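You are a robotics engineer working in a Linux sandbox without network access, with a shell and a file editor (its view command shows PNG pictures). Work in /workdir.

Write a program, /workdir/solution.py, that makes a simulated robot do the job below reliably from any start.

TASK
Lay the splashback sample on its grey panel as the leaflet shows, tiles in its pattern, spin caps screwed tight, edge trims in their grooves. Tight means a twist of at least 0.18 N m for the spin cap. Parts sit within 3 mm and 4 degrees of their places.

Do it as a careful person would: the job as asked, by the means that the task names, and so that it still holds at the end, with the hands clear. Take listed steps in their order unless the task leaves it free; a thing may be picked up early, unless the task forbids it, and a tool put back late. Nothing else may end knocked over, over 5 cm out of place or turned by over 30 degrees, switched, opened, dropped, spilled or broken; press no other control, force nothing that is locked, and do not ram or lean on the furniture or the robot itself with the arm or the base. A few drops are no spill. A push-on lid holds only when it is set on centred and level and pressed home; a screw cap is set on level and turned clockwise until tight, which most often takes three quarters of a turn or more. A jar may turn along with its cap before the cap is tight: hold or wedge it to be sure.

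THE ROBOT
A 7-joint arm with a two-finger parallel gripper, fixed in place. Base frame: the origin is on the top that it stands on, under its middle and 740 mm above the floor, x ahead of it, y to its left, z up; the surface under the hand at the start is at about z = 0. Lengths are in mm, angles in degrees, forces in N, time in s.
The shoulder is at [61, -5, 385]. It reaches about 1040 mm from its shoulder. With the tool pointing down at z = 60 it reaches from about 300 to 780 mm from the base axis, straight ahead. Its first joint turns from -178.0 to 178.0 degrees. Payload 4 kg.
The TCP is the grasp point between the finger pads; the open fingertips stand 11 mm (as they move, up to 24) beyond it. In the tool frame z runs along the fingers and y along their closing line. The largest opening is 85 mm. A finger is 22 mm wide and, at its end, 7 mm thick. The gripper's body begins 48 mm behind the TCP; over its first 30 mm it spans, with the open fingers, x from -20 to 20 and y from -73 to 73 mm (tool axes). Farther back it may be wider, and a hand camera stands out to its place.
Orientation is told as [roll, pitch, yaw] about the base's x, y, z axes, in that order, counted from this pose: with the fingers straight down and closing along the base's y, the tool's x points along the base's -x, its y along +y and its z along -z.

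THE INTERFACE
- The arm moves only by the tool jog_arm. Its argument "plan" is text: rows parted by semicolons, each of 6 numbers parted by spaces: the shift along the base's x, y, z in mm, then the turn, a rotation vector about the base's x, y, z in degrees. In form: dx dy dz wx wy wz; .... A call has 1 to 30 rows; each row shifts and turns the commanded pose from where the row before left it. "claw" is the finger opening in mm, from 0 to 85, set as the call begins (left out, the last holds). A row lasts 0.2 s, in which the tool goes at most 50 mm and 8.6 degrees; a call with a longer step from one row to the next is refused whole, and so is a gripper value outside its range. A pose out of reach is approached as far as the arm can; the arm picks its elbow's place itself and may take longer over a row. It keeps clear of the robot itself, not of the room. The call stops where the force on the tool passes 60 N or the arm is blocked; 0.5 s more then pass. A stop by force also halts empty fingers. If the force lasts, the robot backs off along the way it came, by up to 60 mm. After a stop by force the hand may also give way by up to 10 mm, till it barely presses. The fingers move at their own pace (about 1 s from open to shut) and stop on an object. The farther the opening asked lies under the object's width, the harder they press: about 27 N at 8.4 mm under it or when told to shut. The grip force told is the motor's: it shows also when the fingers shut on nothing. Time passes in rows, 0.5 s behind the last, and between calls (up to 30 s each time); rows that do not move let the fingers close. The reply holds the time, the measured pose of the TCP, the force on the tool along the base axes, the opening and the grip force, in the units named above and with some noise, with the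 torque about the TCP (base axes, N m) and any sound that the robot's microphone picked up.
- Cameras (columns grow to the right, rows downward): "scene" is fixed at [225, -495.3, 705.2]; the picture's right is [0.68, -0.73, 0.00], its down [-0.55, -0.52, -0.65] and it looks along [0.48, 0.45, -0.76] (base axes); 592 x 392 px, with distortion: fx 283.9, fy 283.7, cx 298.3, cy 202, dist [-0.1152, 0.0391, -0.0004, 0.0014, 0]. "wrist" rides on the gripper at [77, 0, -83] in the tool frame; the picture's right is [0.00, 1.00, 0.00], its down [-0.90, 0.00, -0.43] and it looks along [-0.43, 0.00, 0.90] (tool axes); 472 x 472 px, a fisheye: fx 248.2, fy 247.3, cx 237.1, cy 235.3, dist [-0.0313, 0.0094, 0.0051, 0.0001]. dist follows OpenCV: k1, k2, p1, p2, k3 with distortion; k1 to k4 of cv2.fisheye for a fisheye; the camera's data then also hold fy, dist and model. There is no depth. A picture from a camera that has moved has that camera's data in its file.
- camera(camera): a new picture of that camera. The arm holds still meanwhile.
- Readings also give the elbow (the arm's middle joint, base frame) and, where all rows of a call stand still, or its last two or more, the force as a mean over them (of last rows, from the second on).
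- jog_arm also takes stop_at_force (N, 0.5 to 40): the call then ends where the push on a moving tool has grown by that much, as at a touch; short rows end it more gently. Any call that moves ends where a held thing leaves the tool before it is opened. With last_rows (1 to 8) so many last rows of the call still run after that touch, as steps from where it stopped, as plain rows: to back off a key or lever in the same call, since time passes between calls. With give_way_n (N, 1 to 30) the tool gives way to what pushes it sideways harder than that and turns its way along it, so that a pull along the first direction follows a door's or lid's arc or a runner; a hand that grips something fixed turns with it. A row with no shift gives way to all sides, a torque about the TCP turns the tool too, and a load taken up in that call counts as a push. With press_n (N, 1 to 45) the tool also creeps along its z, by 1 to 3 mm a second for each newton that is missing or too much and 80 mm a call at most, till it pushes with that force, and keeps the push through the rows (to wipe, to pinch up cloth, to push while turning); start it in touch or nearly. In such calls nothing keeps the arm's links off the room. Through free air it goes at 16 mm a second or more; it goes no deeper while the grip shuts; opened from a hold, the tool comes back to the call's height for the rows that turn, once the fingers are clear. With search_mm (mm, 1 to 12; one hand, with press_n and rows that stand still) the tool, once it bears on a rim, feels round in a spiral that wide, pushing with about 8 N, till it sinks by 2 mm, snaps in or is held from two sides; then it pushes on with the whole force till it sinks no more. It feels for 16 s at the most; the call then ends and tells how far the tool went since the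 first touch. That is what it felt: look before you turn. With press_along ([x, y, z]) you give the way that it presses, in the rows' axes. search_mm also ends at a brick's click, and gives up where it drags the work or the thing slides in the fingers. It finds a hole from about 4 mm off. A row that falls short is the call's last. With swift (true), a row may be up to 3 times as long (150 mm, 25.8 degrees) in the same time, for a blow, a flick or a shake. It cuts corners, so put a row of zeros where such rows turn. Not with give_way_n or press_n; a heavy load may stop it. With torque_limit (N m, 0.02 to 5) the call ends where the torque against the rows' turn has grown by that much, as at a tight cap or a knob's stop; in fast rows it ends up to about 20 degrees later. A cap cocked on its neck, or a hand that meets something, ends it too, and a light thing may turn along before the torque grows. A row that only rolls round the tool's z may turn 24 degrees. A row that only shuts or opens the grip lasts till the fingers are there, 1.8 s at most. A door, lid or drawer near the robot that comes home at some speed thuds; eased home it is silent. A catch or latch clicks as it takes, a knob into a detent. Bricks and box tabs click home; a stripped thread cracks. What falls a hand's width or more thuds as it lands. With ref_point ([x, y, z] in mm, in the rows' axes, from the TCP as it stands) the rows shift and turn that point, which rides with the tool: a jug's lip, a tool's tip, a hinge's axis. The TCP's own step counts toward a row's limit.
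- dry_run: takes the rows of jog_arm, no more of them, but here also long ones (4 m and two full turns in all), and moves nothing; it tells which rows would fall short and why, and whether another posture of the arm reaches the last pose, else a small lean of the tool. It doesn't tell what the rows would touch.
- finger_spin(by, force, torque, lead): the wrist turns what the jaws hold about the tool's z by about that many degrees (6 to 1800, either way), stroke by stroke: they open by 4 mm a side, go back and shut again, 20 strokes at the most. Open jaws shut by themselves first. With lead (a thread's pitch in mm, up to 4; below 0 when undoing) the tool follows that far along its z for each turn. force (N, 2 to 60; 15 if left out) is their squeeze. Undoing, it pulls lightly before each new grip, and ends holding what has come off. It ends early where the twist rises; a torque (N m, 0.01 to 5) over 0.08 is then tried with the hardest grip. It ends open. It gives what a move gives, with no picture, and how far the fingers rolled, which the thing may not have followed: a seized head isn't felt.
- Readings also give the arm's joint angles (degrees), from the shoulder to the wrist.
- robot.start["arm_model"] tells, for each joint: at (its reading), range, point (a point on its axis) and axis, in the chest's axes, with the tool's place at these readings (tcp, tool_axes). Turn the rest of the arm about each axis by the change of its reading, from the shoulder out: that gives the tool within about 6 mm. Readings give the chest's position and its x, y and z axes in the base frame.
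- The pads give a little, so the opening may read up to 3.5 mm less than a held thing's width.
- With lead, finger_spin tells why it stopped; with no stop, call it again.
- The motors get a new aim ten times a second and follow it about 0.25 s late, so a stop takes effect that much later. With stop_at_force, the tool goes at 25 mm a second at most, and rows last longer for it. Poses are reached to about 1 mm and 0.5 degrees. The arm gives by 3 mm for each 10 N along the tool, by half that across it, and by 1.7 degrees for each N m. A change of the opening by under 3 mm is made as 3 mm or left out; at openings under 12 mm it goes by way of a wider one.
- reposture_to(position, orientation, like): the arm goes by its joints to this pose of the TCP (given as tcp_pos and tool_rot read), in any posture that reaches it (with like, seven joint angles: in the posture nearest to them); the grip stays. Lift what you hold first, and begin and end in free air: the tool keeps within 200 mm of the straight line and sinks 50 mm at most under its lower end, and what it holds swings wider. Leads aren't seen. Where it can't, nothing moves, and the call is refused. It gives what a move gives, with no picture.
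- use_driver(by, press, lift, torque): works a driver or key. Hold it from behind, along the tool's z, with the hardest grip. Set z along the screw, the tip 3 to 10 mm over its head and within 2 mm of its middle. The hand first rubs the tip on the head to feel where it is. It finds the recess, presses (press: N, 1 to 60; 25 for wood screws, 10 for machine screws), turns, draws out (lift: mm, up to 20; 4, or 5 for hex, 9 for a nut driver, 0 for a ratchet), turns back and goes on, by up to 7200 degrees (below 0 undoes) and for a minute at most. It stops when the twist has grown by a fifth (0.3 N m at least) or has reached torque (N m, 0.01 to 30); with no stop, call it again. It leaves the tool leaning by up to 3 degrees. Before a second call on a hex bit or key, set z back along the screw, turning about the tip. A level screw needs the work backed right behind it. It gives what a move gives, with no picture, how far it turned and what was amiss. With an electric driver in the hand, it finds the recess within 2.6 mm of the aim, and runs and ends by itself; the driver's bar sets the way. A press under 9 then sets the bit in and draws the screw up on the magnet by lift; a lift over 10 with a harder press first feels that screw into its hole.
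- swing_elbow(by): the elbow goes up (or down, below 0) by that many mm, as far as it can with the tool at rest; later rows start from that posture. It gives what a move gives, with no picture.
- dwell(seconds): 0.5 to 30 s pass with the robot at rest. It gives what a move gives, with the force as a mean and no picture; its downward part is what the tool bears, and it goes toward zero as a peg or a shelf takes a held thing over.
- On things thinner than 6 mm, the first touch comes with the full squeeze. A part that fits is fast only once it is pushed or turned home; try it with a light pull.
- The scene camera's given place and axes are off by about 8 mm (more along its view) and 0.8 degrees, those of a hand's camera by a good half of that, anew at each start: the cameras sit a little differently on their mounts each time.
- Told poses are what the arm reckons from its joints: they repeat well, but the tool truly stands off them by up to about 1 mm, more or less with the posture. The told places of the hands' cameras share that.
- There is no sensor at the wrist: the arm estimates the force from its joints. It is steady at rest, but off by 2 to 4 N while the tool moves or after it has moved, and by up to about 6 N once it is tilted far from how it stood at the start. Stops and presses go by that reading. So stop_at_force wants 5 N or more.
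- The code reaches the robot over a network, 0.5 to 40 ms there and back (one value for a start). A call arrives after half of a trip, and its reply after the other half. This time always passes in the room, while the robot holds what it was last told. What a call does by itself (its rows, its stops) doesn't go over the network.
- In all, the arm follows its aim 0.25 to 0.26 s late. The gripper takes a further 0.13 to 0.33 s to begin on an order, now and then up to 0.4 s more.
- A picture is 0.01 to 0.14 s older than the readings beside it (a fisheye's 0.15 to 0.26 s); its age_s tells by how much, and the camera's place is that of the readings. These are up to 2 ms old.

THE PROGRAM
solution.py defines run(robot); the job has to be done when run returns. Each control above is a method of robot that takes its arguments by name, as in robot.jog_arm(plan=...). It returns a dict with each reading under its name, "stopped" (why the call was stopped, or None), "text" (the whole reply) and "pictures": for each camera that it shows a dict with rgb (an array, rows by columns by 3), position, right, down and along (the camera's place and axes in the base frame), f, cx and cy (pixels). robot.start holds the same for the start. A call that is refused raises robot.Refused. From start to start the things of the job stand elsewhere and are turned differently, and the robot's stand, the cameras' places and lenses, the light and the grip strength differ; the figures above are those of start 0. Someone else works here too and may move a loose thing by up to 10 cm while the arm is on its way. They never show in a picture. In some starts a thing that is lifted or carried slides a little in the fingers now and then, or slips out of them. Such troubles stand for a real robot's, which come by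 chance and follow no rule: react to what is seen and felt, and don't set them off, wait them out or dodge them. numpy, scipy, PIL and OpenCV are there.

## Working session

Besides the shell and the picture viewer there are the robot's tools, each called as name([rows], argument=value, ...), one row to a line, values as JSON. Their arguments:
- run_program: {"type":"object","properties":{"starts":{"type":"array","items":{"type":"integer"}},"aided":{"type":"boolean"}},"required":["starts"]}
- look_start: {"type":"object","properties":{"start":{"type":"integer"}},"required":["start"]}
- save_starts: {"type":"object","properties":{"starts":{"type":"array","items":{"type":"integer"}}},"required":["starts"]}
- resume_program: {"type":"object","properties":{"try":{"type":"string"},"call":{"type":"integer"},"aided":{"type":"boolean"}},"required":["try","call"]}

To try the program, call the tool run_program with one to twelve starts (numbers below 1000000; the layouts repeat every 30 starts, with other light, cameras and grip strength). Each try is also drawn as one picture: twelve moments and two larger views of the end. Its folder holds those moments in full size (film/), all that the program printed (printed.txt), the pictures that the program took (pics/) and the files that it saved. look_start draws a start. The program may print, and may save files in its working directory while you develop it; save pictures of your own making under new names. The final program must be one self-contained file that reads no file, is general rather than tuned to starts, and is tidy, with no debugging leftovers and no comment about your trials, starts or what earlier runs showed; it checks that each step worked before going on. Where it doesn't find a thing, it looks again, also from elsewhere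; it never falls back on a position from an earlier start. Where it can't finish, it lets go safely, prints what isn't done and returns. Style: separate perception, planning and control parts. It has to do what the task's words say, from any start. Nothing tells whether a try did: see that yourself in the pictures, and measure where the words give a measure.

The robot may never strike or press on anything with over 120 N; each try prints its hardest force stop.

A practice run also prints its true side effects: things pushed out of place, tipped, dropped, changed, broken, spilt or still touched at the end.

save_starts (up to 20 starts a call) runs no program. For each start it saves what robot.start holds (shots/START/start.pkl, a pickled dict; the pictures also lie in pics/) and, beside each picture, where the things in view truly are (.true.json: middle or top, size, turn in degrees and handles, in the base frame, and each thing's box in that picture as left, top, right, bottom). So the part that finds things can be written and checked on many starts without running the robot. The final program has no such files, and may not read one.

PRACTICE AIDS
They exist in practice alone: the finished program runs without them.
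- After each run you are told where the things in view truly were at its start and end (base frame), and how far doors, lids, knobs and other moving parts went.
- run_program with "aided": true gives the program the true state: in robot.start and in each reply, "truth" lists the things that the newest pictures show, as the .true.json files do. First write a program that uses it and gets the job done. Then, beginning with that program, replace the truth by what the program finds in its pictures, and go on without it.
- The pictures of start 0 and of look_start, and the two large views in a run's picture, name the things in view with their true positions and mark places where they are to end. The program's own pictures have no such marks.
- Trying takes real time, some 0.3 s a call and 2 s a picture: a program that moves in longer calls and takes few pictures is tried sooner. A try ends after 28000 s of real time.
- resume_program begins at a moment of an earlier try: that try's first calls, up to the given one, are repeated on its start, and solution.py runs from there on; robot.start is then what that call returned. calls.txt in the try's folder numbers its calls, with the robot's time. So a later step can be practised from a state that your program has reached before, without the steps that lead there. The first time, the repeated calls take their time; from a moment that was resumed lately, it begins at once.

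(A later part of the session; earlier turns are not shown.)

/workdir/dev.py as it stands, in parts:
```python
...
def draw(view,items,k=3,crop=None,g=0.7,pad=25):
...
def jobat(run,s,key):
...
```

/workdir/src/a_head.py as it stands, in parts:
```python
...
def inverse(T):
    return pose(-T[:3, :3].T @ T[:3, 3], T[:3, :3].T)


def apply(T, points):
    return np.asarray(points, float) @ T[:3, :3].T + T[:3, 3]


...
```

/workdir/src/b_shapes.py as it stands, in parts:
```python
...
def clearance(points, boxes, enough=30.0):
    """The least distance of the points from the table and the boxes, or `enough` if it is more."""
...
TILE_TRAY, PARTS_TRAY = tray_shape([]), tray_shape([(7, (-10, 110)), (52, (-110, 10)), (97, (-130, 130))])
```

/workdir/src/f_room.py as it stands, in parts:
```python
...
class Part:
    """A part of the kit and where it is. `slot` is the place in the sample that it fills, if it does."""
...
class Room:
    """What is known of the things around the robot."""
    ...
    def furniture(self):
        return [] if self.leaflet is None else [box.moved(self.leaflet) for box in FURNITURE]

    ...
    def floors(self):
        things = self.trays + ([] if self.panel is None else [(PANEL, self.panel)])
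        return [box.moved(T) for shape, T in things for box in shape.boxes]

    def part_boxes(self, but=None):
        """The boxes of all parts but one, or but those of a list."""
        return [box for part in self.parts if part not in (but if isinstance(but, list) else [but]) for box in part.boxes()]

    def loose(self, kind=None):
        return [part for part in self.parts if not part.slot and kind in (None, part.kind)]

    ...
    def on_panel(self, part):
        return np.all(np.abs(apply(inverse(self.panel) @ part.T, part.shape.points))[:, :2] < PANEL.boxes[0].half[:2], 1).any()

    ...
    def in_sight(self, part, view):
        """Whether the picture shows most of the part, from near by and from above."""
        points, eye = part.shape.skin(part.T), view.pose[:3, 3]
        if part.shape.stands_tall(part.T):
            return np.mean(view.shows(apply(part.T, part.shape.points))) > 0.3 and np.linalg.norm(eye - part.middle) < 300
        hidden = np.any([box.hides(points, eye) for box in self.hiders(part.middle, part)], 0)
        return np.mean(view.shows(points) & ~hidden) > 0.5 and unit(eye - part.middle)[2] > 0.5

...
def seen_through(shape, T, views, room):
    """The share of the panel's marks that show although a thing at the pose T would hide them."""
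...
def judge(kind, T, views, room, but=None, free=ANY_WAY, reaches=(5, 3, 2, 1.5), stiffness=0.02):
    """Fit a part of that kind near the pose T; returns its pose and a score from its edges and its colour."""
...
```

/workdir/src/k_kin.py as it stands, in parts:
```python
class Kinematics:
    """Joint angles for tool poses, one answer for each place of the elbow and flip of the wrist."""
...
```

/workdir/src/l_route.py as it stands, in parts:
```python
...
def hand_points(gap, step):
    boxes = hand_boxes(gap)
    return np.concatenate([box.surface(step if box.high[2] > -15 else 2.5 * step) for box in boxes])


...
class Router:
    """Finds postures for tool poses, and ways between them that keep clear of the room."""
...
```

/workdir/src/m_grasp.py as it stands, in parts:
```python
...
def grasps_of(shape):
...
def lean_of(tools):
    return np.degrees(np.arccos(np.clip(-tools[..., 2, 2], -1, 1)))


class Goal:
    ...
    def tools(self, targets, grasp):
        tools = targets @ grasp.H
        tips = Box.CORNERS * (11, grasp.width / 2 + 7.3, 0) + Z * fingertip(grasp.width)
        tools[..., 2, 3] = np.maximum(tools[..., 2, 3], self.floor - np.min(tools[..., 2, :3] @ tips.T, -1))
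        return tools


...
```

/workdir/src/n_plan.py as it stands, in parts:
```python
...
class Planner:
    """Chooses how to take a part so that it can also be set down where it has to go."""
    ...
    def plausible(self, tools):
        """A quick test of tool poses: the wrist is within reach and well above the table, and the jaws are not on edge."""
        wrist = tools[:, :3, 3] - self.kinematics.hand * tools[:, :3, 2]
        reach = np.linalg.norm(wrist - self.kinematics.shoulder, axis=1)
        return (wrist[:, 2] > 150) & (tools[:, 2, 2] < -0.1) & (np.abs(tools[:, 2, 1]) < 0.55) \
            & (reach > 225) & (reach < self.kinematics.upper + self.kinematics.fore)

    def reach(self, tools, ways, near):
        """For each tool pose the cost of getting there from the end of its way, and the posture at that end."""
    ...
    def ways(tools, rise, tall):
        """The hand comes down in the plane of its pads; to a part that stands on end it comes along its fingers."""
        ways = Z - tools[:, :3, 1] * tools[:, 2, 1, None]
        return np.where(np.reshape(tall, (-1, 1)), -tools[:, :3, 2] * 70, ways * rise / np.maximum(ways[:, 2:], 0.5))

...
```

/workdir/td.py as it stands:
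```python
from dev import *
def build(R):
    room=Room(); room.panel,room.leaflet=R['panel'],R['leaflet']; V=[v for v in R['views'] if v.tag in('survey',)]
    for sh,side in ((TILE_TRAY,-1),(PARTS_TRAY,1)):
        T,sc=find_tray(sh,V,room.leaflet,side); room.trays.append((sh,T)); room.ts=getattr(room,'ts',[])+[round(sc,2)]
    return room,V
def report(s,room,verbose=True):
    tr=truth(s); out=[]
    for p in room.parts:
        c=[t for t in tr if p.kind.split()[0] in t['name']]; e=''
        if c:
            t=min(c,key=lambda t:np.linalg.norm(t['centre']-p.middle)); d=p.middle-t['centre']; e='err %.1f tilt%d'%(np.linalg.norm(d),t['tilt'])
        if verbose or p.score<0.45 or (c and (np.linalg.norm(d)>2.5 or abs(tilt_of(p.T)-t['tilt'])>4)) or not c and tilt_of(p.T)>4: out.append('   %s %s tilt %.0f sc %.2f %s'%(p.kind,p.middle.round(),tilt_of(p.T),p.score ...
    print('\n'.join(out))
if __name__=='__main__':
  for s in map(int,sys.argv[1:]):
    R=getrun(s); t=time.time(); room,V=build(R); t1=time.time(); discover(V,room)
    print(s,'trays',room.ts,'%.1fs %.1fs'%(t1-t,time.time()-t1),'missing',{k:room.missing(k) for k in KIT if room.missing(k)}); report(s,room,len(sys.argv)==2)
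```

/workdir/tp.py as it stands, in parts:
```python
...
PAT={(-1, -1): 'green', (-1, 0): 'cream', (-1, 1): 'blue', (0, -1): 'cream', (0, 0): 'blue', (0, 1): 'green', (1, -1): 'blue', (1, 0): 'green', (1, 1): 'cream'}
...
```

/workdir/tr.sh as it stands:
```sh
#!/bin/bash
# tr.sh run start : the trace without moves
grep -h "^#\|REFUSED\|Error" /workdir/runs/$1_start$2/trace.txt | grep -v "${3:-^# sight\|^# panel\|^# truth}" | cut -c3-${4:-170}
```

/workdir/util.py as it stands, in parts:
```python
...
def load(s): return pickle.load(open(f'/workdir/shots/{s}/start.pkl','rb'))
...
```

View /workdir/v/a.png

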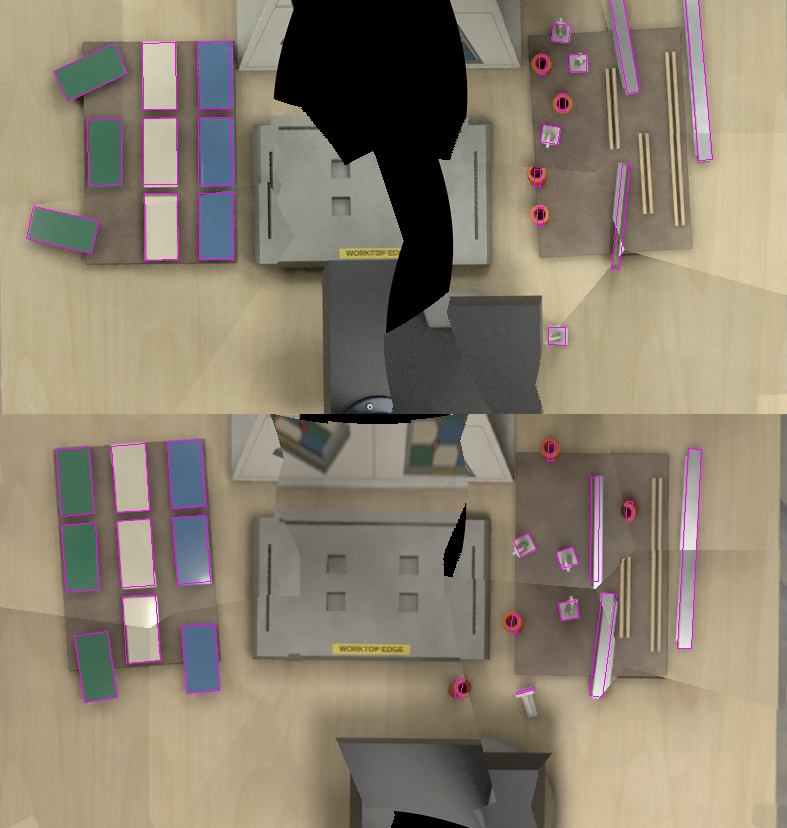

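```bash
cd /workdir && cat > t8.py <<'E'
from dev import *
from tp import PAT
def loadroom(s):
    panel,leaflet,trays,parts=pickle.load(open(f'room{s}.pkl','rb')); room=Room(); room.panel,room.leaflet,room.unexplored=panel,leaflet,0; room.trays=list(zip((TILE_TRAY,PARTS_TRAY),trays)); room.parts=[Part(k,T,1) for k,T in parts]
    st=load(s%30); return room,Planner(Router(Kinematics(st),room)),np.array(st['joint angles'])
if __name__=='__main__':
    room,pl,q=loadroom(1); part=room.loose('long trim')[0]; room.parts=[p for p in room.parts if 'trim' in p.kind]
    print(inverse(room.leaflet)@part.T)
    G=grasps_of(part.shape); tools=part.T@np.array([g.H for g in G]); ways=pl.ways(tools,50,False); c,post=pl.reach(tools,ways,q)
    for n in np.flatnonzero(pl.plausible(tools)):
        pts=apply(tools[n],hand_points(32,5.0))
        print(round(lean_of(tools[n])),G[n].H[0,3].round(),c[n].round(1),[round(clearance(pts,[b],40),1) for b in room.floors()[1:3]+room.furniture()], round(clearance(pts,room.part_boxes(part)),1))
E
python3 t8.py | head -60
```

```text
[[  0.08  -0.     1.   471.15]
 [ -1.    -0.     0.08   7.63]
 [ -0.    -1.    -0.     6.  ]
 [  0.     0.     0.     1.  ]]
20 -8.0 1.2 [np.float64(-1.4), np.float64(2.0), np.float64(2.0), np.float64(2.0), np.float64(2.0)] 2.0
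20 -23.0 1.2 [np.float64(-1.7), np.float64(2.0), np.float64(2.0), np.float64(2.0), np.float64(2.0)] 2.0
20 7.0 1.1 [np.float64(-1.1), np.float64(2.0), np.float64(2.0), np.float64(2.0), np.float64(2.0)] 2.0
20 -38.0 inf [np.float64(-2.0), np.float64(2.0), np.float64(2.0), np.float64(2.0), np.float64(2.0)] 2.0
20 22.0 1.1 [np.float64(-0.8), np.float64(2.0), np.float64(2.0), np.float64(2.0), np.float64(2.0)] 2.0
20 -53.0 inf [np.float64(-2.2), np.float64(2.0), np.float64(2.0), np.float64(2.0), np.float64(2.0)] 2.0
20 37.0 1.1 [np.float64(-0.5), np.float64(2.0), np.float64(2.0), np.float64(2.0), np.float64(2.0)] 2.0
20 8.0 1.9 [np.float64(-1.2), np.float64(2.0), np.float64(2.0), np.float64(2.0), np.float64(2.0)] 2.0
20 -7.0 1.8 [np.float64(-1.5), np.float64(2.0), np.float64(2.0), np.float64(2.0), np.float64(2.0)] 2.0
20 23.0 1.9 [np.float64(-1.0), np.float64(2.0), np.float64(2.0), np.float64(2.0), np.float64(2.0)] 2.0
20 -22.0 1.8 [np.float64(-1.9), np.float64(2.0), np.float64(2.0), np.float64(2.0), np.float64(2.0)] 2.0
20 38.0 2.0 [np.float64(-0.7), np.float64(2.0), np.float64(2.0), np.float64(2.0), np.float64(2.0)] 2.0
20 -37.0 1.8 [np.float64(-2.2), np.float64(2.0), np.float64(2.0), np.float64(2.0), np.float64(2.0)] 2.0
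20 53.0 2.1 [np.float64(-0.4), np.float64(2.0), np.float64(2.0), np.float64(2.0), np.float64(2.0)] 2.0
32 -14.0 inf [np.float64(-1.5), np.float64(2.0), np.float64(2.0), np.float64(2.0), np.float64(2.0)] 2.0
32 -29.0 inf [np.float64(-1.8), np.float64(2.0), np.float64(2.0), np.float64(2.0), np.float64(2.0)] 2.0
32 1.0 inf [np.float64(-1.2), np.float64(2.0), np.float64(2.0), np.float64(2.0), np.float64(2.0)] 2.0
32 -44.0 inf [np.float64(-2.1), np.float64(2.0), np.float64(2.0), np.float64(2.0), np.float64(-2.0)] 2.0
32 16.0 inf [np.float64(-0.9), np.float64(2.0), np.float64(2.0), np.float64(2.0), np.float64(2.0)] 2.0
32 -59.0 inf [np.float64(-2.2), np.float64(2.0), np.float64(2.0), np.float64(2.0), np.float64(-3.2)] 2.0
32 31.0 1.3 [np.float64(-0.6), np.float64(2.0), np.float64(2.0), np.float64(2.0), np.float64(2.0)] 2.0
32 14.0 2.8 [np.float64(-1.1), np.float64(2.0), np.float64(2.0), np.float64(2.0), np.float64(2.0)] 2.0
32 -1.0 2.6 [np.float64(-1.4), np.float64(2.0), np.float64(2.0), np.float64(2.0), np.float64(2.0)] 2.0
32 29.0 3.1 [np.float64(-0.8), np.float64(2.0), np.float64(2.0), np.float64(2.0), np.float64(2.0)] 2.0
32 -16.0 2.4 [np.float64(-1.7), np.float64(2.0), np.float64(2.0), np.float64(2.0), np.float64(2.0)] 2.0
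32 44.0 3.2 [np.float64(-0.5), np.float64(2.0), np.float64(2.0), np.float64(2.0), np.float64(2.0)] 2.0
32 -31.0 2.2 [np.float64(-2.1), np.float64(2.0), np.float64(2.0), np.float64(2.0), np.float64(2.0)] 2.0
32 59.0 3.2 [np.float64(-0.2), np.float64(2.0), np.float64(2.0), np.float64(2.0), np.float64(2.0)] 2.0
44 20.0 3.1 [np.float64(-1.0), np.float64(1.9), np.float64(1.9), np.float64(1.9), np.float64(1.9)] 1.9
44 5.0 3.1 [np.float64(-1.3), np.float64(1.9), np.float64(1.9), np.float64(1.9), np.float64(1.9)] 1.9
44 35.0 3.1 [np.float64(-0.8), np.float64(1.9), np.float64(1.9), np.float64(1.9), np.float64(1.9)] 1.9
44 -10.0 3.0 [np.float64(-1.6), np.float64(1.9), np.float64(1.9), np.float64(1.9), np.float64(1.9)] 1.9
44 50.0 3.1 [np.float64(-0.5), np.float64(1.9), np.float64(1.9), np.float64(1.9), np.float64(1.9)] 1.9
44 -25.0 3.0 [np.float64(-1.9), np.float64(1.9), np.float64(1.9), np.float64(1.9), np.float64(1.9)] 1.9
44 65.0 3.1 [np.float64(-0.2), np.float64(1.9), np.float64(1.9), np.float64(1.9), np.float64(1.9)] 1.9
20 8.0 2.5 [np.float64(-1.2), np.float64(2.0), np.float64(2.0), np.float64(2.0), np.float64(2.0)] 2.0
20 -7.0 2.5 [np.float64(-1.5), np.float64(2.0), np.float64(2.0), np.float64(2.0), np.float64(2.0)] 2.0
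20 23.0 2.6 [np.float64(-1.0), np.float64(2.0), np.float64(2.0), np.float64(2.0), np.float64(2.0)] 2.0
20 -22.0 2.4 [np.float64(-1.9), np.float64(2.0), np.float64(2.0), np.float64(2.0), np.float64(2.0)] 2.0
20 38.0 2.6 [np.float64(-0.7), np.float64(2.0), np.float64(2.0), np.float64(2.0), np.float64(2.0)] 2.0
20 -37.0 2.4 [np.float64(-2.2), np.float64(2.0), np.float64(2.0), np.float64(2.0), np.float64(2.0)] 2.0
20 53.0 2.8 [np.float64(-0.4), np.float64(2.0), np.float64(2.0), np.float64(2.0), np.float64(2.0)] 2.0
20 -8.0 2.1 [np.float64(-1.4), np.float64(2.0), np.float64(2.0), np.float64(2.0), np.float64(2.0)] 2.0
20 -23.0 2.1 [np.float64(-1.7), np.float64(2.0), np.float64(2.0), np.float64(2.0), np.float64(2.0)] 2.0
20 7.0 2.0 [np.float64(-1.1), np.float64(2.0), np.float64(2.0), np.float64(2.0), np.float64(2.0)] 2.0
20 -38.0 inf [np.float64(-2.0), np.float64(2.0), np.float64(2.0), np.float64(2.0), np.float64(2.0)] 2.0
20 22.0 2.0 [np.float64(-0.8), np.float64(2.0), np.float64(2.0), np.float64(2.0), np.float64(2.0)] 2.0
20 -53.0 inf [np.float64(-2.2), np.float64(2.0), np.float64(2.0), np.float64(2.0), np.float64(2.0)] 2.0
20 37.0 2.0 [np.float64(-0.5), np.float64(2.0), np.float64(2.0), np.float64(2.0), np.float64(2.0)] 2.0
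32 14.0 2.6 [np.float64(-1.1), np.float64(2.0), np.float64(2.0), np.float64(2.0), np.float64(2.0)] 2.0
32 -1.0 2.6 [np.float64(-1.4), np.float64(2.0), np.float64(2.0), np.float64(2.0), np.float64(2.0)] 2.0
32 29.0 2.6 [np.float64(-0.8), np.float64(2.0), np.float64(2.0), np.float64(2.0), np.float64(2.0)] 2.0
32 -16.0 2.5 [np.float64(-1.7), np.float64(2.0), np.float64(2.0), np.float64(2.0), np.float64(2.0)] 2.0
32 44.0 2.6 [np.float64(-0.5), np.float64(2.0), np.float64(2.0), np.float64(2.0), np.float64(2.0)] 2.0
32 -31.0 2.5 [np.float64(-2.1), np.float64(2.0), np.float64(2.0), np.float64(2.0), np.float64(2.0)] 2.0
32 59.0 2.6 [np.float64(-0.2), np.float64(2.0), np.float64(2.0), np.float64(2.0), np.float64(2.0)] 2.0
```

```bash
cd /workdir && for s in 6 23 26 27 0 59; do awk '/^# =====/{n=$3" "$4" "$5} /^# inserted/{print n, $3}' runs/014_start$s/trace.txt; done | awk '{k=($0~/post/)?"post":($0~/tile/)?"tile":($0~/cap/)?"cap":"trim"; a[k]=a[k]" "$NF} END{for(k in a) print k, a[k]}'; ./tr.sh 014 6 "^# stroke\|^# cap" 150 | awk '/long trim/{c++} c>=1' | head -70
```

```text
cap  16.44 17.79 15.31 13.25 13.68 12.48 27.21 27.12 29.30 27.50 24.49 24.58 29.01 29.13 28.85 28.81 29.94 30.14
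trim  -2.02 -1.71 -0.50
tile  0.13 -0.94 -0.08 0.22 0.48 1.00 3.72 3.37 3.47 3.48 3.43 3.67 -0.05 0.68 0.44 0.01 -0.14 0.45 0.20 -0.00 -0.17 -0.12 -0.39 -0.29 28.36 -0.40 -0.13 0.22 0.96 0.01 -0.17 -0.55 -0.26 -0.29 0.24 -0.42 0.28 -0.74 -0.37 0.17 0.10 0.82 0.29 -0.66 -0.13 0.18 9.60 2.24 1.81 4.01 3.70 3.99 -0.15 -0.56 -0.04 0.87 -0.78
post  -1.11 0.11 0.13 0.61 0.15 0.08 -1.36 0.20 0.05 0.21 -2.28 0.14 -0.33 0.12 0.31 -1.94 0.07 0.32 -0.12 -0.66 -0.10 -0.11 -0.00 -1.79
===== long trim 1432
plan 4.25 slot 0.00 0.00 12
pick long trim [ 310.02 -279.27   21.5 ] 0.00 0.86 [-0.65  0.2   0.   -0.    0.   -0.11] None
sight 0.67 [ 0.88  0.5   0.07  0.08 -0.2  -0.11]
sight 0.74 [-0.1   0.01  0.07  0.   -0.22 -0.08]
panel 0.58 [-1.06 -1.03  0.35  0.    0.    0.14]
sight 0.71 [ 0.16 -0.15 -0.   -0.02 -0.07 -0.04]
panel 0.54 [0.66 0.03 0.28 0.   0.   0.09]
truth None [416.72 164.76  50.22]
sight 0.71 [-0.13  0.24 -0.03  0.05  0.04 -0.64]
inserted -2.02 False [ 0.18 -1.1   2.02  0.09 -0.06  0.92]
RESULT long trim 0.72 [-0.34  0.08  0.   -0.   -0.   -0.12] [403.47 164.96  31.5 ] None
===== long trim 1473
===== left trim 1473
plan 2.31 slot 0.00 0.00 12
pick short trim [ 422.58 -181.24   21.5 ] 0.00 0.80 [-0.6  -0.65 -1.    0.    0.   -0.05] T[423.0, -181.0, 23.0] y3 t0
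sight 0.53 [-0.04  0.33 -0.04  0.05 -0.14 -0.07]
sight 0.67 [-0.11  0.57 -0.06  0.09 -0.25 -0.18]
panel 0.66 [-0.45 -0.24  0.04  0.    0.   -0.03]
sight 0.58 [-0.18 -0.42 -0.04 -0.07 -0.35  0.02]
panel 0.65 [-0.02  0.37  0.12  0.    0.   -0.04]
truth T[315.0, 340.0, 52.0] y1 t0 [314.39 338.79  50.28]
sight 0.62 [-0.06 -0.2   0.09 -0.03 -0.08 -0.37]
inserted -1.71 False [-0.48  0.48  1.71  0.22  0.46  0.61]
RESULT left trim 0.59 [ 0.49 -0.8   0.    0.    0.   -0.09] [315.45 324.26  31.5 ] T[316.0, 325.0, 32.0] y0 t0
===== left trim 1512
===== right trim 1512
plan 24.15 park 44.00 46.00 12
TROUBLE the short trim is no longer where it was
===== right trim 1525
===== right trim 1535
plan 4.57 slot 2.73 10.00 12
pick short trim [ 542.25 -134.02   21.5 ] 0.00 0.75 [ 1.37  0.14 -1.16  0.06 -7.54 -0.09] T[544.0, -134.0, 21.0] y173 t7
pick short trim [ 541.56 -134.07   21.5 ] 0.00 0.72 [-0.69 -0.04  0.    0.    0.   -0.03] T[544.0, -134.0, 21.0] y173 t7
sight 0.66 [-1.05  0.15 -0.02 -0.01 -0.    0.23]
sight 0.73 [  2.09  -0.15   4.28   0.   -15.35  -0.1 ]
TROUBLE the short trim cannot be put down as it is held
===== right trim 1558
sight 0.73 [ 0.26 -0.04  0.01  0.    0.02 -0.03]
sight 0.74 [ 0.02  0.02  0.    0.01 -0.02 -0.03]
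sight 0.55 [ 0.59  0.07 -0.11 -0.1   0.04  0.31]
sight 0.63 [ 0.28 -0.01 -0.09  0.02  0.   -0.07]
put down short trim [152.51 447.11  12.5 ] T[152.0, 441.0, 34.0] y-90 t8
===== right trim 1599
TROUBLE no short trim was found that can be taken
===== right trim 1599
===== right trim 1617
plan 4.05 slot 8.75 10.00 12
pick short trim [140.75 442.57  14.7 ] 5.17 0.50 [0. 0. 0. 0. 0. 0.] T[152.0, 441.0, 12.0] y-90 t0
TROUBLE the fingers did not shut on the short trim
===== right trim 1628
===== right trim 1637
plan 22.54 park 20.00 70.00 25.00
pick short trim [133.34 440.07   6.  ] 90.00 0.54 [ 0.19 -0.47  0.   -0.   -0.   -0.17] T[133.0, 441.0, 6.0] y-90 t90
sight 0.65 [-0.42  0.12 -0.13 -0.06  0.16  0.08]
sight 0.57 [ 0.08  0.04  0.01  0.1   0.02 -0.18]
sight 0.58 [ 0.16 -0.01 -0.09  0.02 -0.01  0.08]
put down short trim [428.42 441.13  87.  ] T[428.0, 442.0, 106.0] y-116 t90
===== right trim 1665
plan 10.84 slot 80.00 10.00 12
pick short trim [430.15 437.66  87.  ] 90.00 0.54 [ 1.8  -3.47  0.    0.    0.   -0.28] T[429.0, 443.0, 87.0] y88 t90
sight 0.64 [-1.59  0.45  1.7   0.01 -2.52 -0.06]
sight 0.52 [ 0.16 -0.07  0.03  0.01 -0.06 -0.38]
panel 0.70 [-0.79  0.53  0.48  0.    0.   -0.03]
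sight 0.71 [-0.89  0.39  2.7   0.22 -1.09  0.03]
panel 0.63 [ 0.16 -0.27  0.45  0.    0.    0.14]
truth T[318.0, -10.0, 48.0] y0 t1 [316.25 -10.34  47.87]
sight 0.58 [-0.25  0.16 -0.07  0.03 -0.18 -0.59]
inserted -0.50 False [ 0.2  -0.77  0.5   0.41 -0.07  0.77]
RESULT right trim 0.56 [0.38 0.48 0.   0.   0.   0.14] [318.25   4.23  31.5 ] T[319.0, 5.0, 32.0] y1 t0
```

```bash
cd /workdir && ./tr.sh 014 23 "^# stroke\|^# cap\|^# panel" 150 | grep -B12 -A6 "inserted 3.72" | head -40;  ./tr.sh 014 27 "^# stroke\|^# panel\|^# sight\|^# truth" 150 | grep -B14 -A3 "inserted 27.21" | head -30
```

```text
===== far left cap 851
cap 0.46 [ 1.37  0.07 13.9 ]
cap 0.33 [-0.52  0.41  9.36]
cap 0.37 [0.63 0.28 7.03]
cap 0.41 [1.07 0.57 5.3 ]
cap 0.39 [0.59 0.5  3.08]
cap 0.33 [0.81 0.67 4.52]
cap 0.36 [-0.1  -0.37  4.2 ]
cap 0.35 [ 0.31 -0.15  4.91]
TROUBLE the cap does not go down
===== far left cap 937
===== far left cap 955
plan 1.07 slot 0.00 0.00 27.30
pick cap [516.99 -17.46  21.25] 0.00 0.47 [ 1.09 -0.29 -0.   -0.    0.    0.47] None
inserted 27.21 False [  0.4    0.69 -27.21  -0.15  -0.2    0.03]
inserted 27.12 False [ -0.07   0.63 -27.32   0.34  -0.07  -0.07]
inserted 29.30 True [ -0.18   0.32 -29.3   -0.53   0.    -0.27]
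inserted 27.50 True [  0.26   0.01 -27.5   -0.14  -0.02   0.02]
```

```bash
cd /workdir && grep -n "inserted 3\.[3-7]" runs/014_start*/trace.txt | cut -c1-100 | head -8; ./tr.sh 014 6 "^# stroke\|^# cap\|^# panel" 150 | grep -B10 -A12 "inserted 3.72" | head -30; grep -A60 "===== far left cap 851" runs/014_start27/trace.txt | grep "torque_limit\|^# cap" | cut -c1-200 | head; awk '/===== far left cap 851/{c++} /===== far left cap 937/{exit} c>=1' runs/014_start27/trace.txt | grep "^# stroke\|^# cap" | awk '{printf "%s | ", $0}'
```

```text
runs/014_start59/trace.txt:304:# inserted 3.70 False [-0.63 -0.5  -3.7   0.1  -0.1  -0.01]
runs/014_start6/trace.txt:638:# inserted 3.72 False [-0.18 -0.03 -3.62 -0.29  0.01  0.64]
runs/014_start6/trace.txt:653:# inserted 3.37 False [ 0.26 -0.73 -3.37 -0.09  0.13  0.2 ]
runs/014_start6/trace.txt:667:# inserted 3.47 False [-0.02  0.74 -3.47 -0.04  0.13  0.04]
runs/014_start6/trace.txt:682:# inserted 3.48 False [-0.22 -0.76 -3.48  0.06  0.05 -0.11]
runs/014_start6/trace.txt:695:# inserted 3.43 False [-0.99  0.25 -3.43  0.04  0.14  0.08]
runs/014_start6/trace.txt:710:# inserted 3.67 False [ 0.34 -0.29 -3.67 -0.26  0.09 -0.05]
inserted 1.00 False [-0.28  0.35 -1.2  -0.16 -0.04 -0.06]
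RESULT far right tile 0.68 [ 0.   -0.43 -0.15 -1.68  1.28  0.01] [371.57  60.9   28.85] T[372.0, 61.0, 29.0] y-90 t0
===== far right tile 573
plan 7.93 slot 0.00 0.00 50
pick cream [496.41 497.77  13.42] 1.23 0.84 [ 0.91  0.19 -0.58  0.45  1.15 -0.04] T[496.0, 498.0, 14.0] y-1 t0
sight 0.74 [ 0.04 -0.1   0.19  0.05 -0.24  0.02]
sight 0.65 [-0.51  0.48 -0.22 -0.01 -0.5  -0.3 ]
sight 0.68 [ 0.1   0.01  0.15 -0.04  0.02 -0.14]
truth T[372.0, 62.0, 75.0] y-89 t2 [371.69  60.91  76.03]
sight 0.75 [ 0.19  0.18  0.44 -0.03 -0.05  0.13]
inserted 3.72 False [-0.18 -0.03 -3.62 -0.29  0.01  0.64]
sight 0.74 [ 0.45 -0.09  0.17  0.   -0.15  0.07]
truth T[372.0, 62.0, 76.0] y-90 t0 [371.89  60.85  75.73]
sight 0.77 [-0.14  0.06 -0.3  -0.02 -0.03  0.03]
inserted 3.37 False [ 0.26 -0.73 -3.37 -0.09  0.13  0.2 ]
sight 0.72 [-0.09 -0.05  0.22  0.01  0.07  0.02]
truth T[372.0, 61.0, 76.0] y-89 t0 [371.7   60.45  75.95]
sight 0.76 [-0.3   0.15  0.07 -0.    0.14 -0.02]
inserted 3.47 False [-0.02  0.74 -3.47 -0.04  0.13  0.04]
sight 0.73 [ 0.58 -0.2  -0.18 -0.01 -0.04 -0.06]
truth T[371.0, 62.0, 76.0] y-90 t0 [371.5   61.11  75.97]
sight 0.78 [-0.39  0.09 -0.12  0.01  0.17  0.07]
inserted 3.48 False [-0.22 -0.76 -3.48  0.06  0.05 -0.11]
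# cap 0.46 [ 1.37  0.07 13.9 ]
   863 jog_ 1486.0 [314.7, 224.1, 68.7] [-0.1, 0.2, 89.8] F [-1.3, -3.6, -1.5] M 0.09 g 27.7 22.3  {'torque_limit': 0.26}  
   867 jog_ 1501.2 [314.7, 224.2, 67.9] [-0.1, 0.0, 89.6] F [-1.2, -3.2, 1.3] M 0.18 g 27.7 22.8  {'torque_limit': 0.26}  
   871 jog_ 1517.4 [314.7, 224.5, 68.4] [0.1, 0.2, 89.7] F [-2.6, -4.1, 0.0] M 0.17 g 27.7 23.1  {'torque_limit': 0.26}  
# cap 0.33 [-0.52  0.41  9.36]
   877 jog_ 1536.5 [314.7, 224.0, 68.2] [0.0, 0.3, 90.1] F [-1.2, -3.4, 0.9] M 0.11 g 27.7 22.9  {'torque_limit': 0.26}  
   881 jog_ 1551.7 [314.8, 224.3, 68.3] [0.1, 0.2, 90.0] F [-2.2, -3.8, -0.1] M -0.02 g 27.7 22.7  {'torque_limit': 0.26}  
   885 jog_ 1572.6 [314.9, 224.0, 68.3] [0.0, 0.1, 90.0] F [-2.4, -2.8, -0.4] M 0.08 g 27.7 22.6  {'torque_limit': 0.26}  
# cap 0.37 [0.63 0.28 7.03]
   891 jog_ 1589.6 [314.6, 224.6, 68.6] [0.0, 0.2, 89.9] F [-2.2, -4.7, 0.4] M 0.02 g 27.7 23.3  {'torque_limit': 0.26}  
# cap 0.46 [ 1.37  0.07 13.9 ] | # stroke 120.00 [0.12, -0.17, 0.09] | # stroke 120.00 [-0.05, -0.12, 0.18] | # stroke 120.00 [0.14, -0.42, 0.17] | # cap 0.33 [-0.52  0.41  9.36] | # stroke 120.00 [0.01, -0.13, 0.11] | # stroke 120.00 [0.17, -0.08, -0.02] | # stroke 120.00 [-0.08, -0.45, 0.08] | # cap 0.37 [0.63 0.28 7.03] | # stroke 120.00 [0.4, -0.2, 0.02] | # stroke 120.00 [0.12, -0.32, 0.09] | # stroke 120.00 [0.11, 0.0, 0.1] | # cap 0.41 [1.07 0.57 5.3 ] | # stroke 120.00 [0.17, -0.15, 0.06] | # stroke 120.00 [-0.04, -0.51, 0.01] | # stroke 120.00 [0.26, -0.2, 0.0] | # cap 0.39 [0.59 0.5  3.08] | # stroke 19.00 [0.06, -0.33, -0.15] | # cap 0.33 [0.81 0.67 4.52] | # stroke 2.40 [0.07, -0.12, -0.22] | # cap 0.36 [-0.1  -0.37  4.2 ] | # stroke 26.50 [0.04, -0.31, 0.12] | # cap 0.35 [ 0.31 -0.15  4.91] | 
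```

```bash
cd /workdir && cat > t7.py <<'E'
from dev import *
ims=[]
job=jobat('014',0,476); room=job.room
for p in room.loose():
    if room.on_panel(p): print(p.kind,p.score,inverse(room.panel)@p.T); ph=p
idx=[i for i,l in enumerate(job.log) if 412<l['call']<=487]; print(idx)
for i in idx:
    v=job.view(i)
    if room.in_sight(ph,v): print(i,job.log[i]['call'],judge(ph.kind,ph.T,[v],room,ph)[1],seen_through(ph.shape,ph.T,[v],room)); ims.append(draw(v,[(ph.shape,ph.T)],1))
cv2.imwrite('v/a.png',np.hstack(ims[:3])[...,::-1])
E
python3 t7.py
```

```text
long trim 0.4389717666196272 [[-1.    0.    0.02 -8.25]
 [-0.   -1.   -0.05 93.89]
 [ 0.02 -0.05  1.    3.41]
 [ 0.    0.    0.    1.  ]]
[91, 92, 93, 94, 95, 96, 97, 98, 99, 100, 101, 102, 103, 104, 105]
91 416 0.0 0.8113207547169812
94 429 0.1776624467859033 0.45454545454545453
95 436 0.3563489640840711 0.16666666666666666
96 439 0.7498981498813491 0.16666666666666666
97 442 0.0 0.7209302325581395
98 445 0.0 0.2565864216197621
99 448 0.29434849833341964 0.23809523809523808
101 461 0.11040047369713918 0.48936170212765956
102 473 0.0 0.577922077922078
104 480 0.38933329483075635 0.0
105 483 0.40515694372483785 0.1774193548387097
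```

```bash
cd /workdir && cat >> t7.py <<'E'
cv2.imwrite('v/a.png',np.hstack([draw(job.view(i),[(ph.shape,ph.T)],1) for i in (95,96,99)])[...,::-1])
E
python3 t7.py >/dev/null
```

```text
(no output)
```

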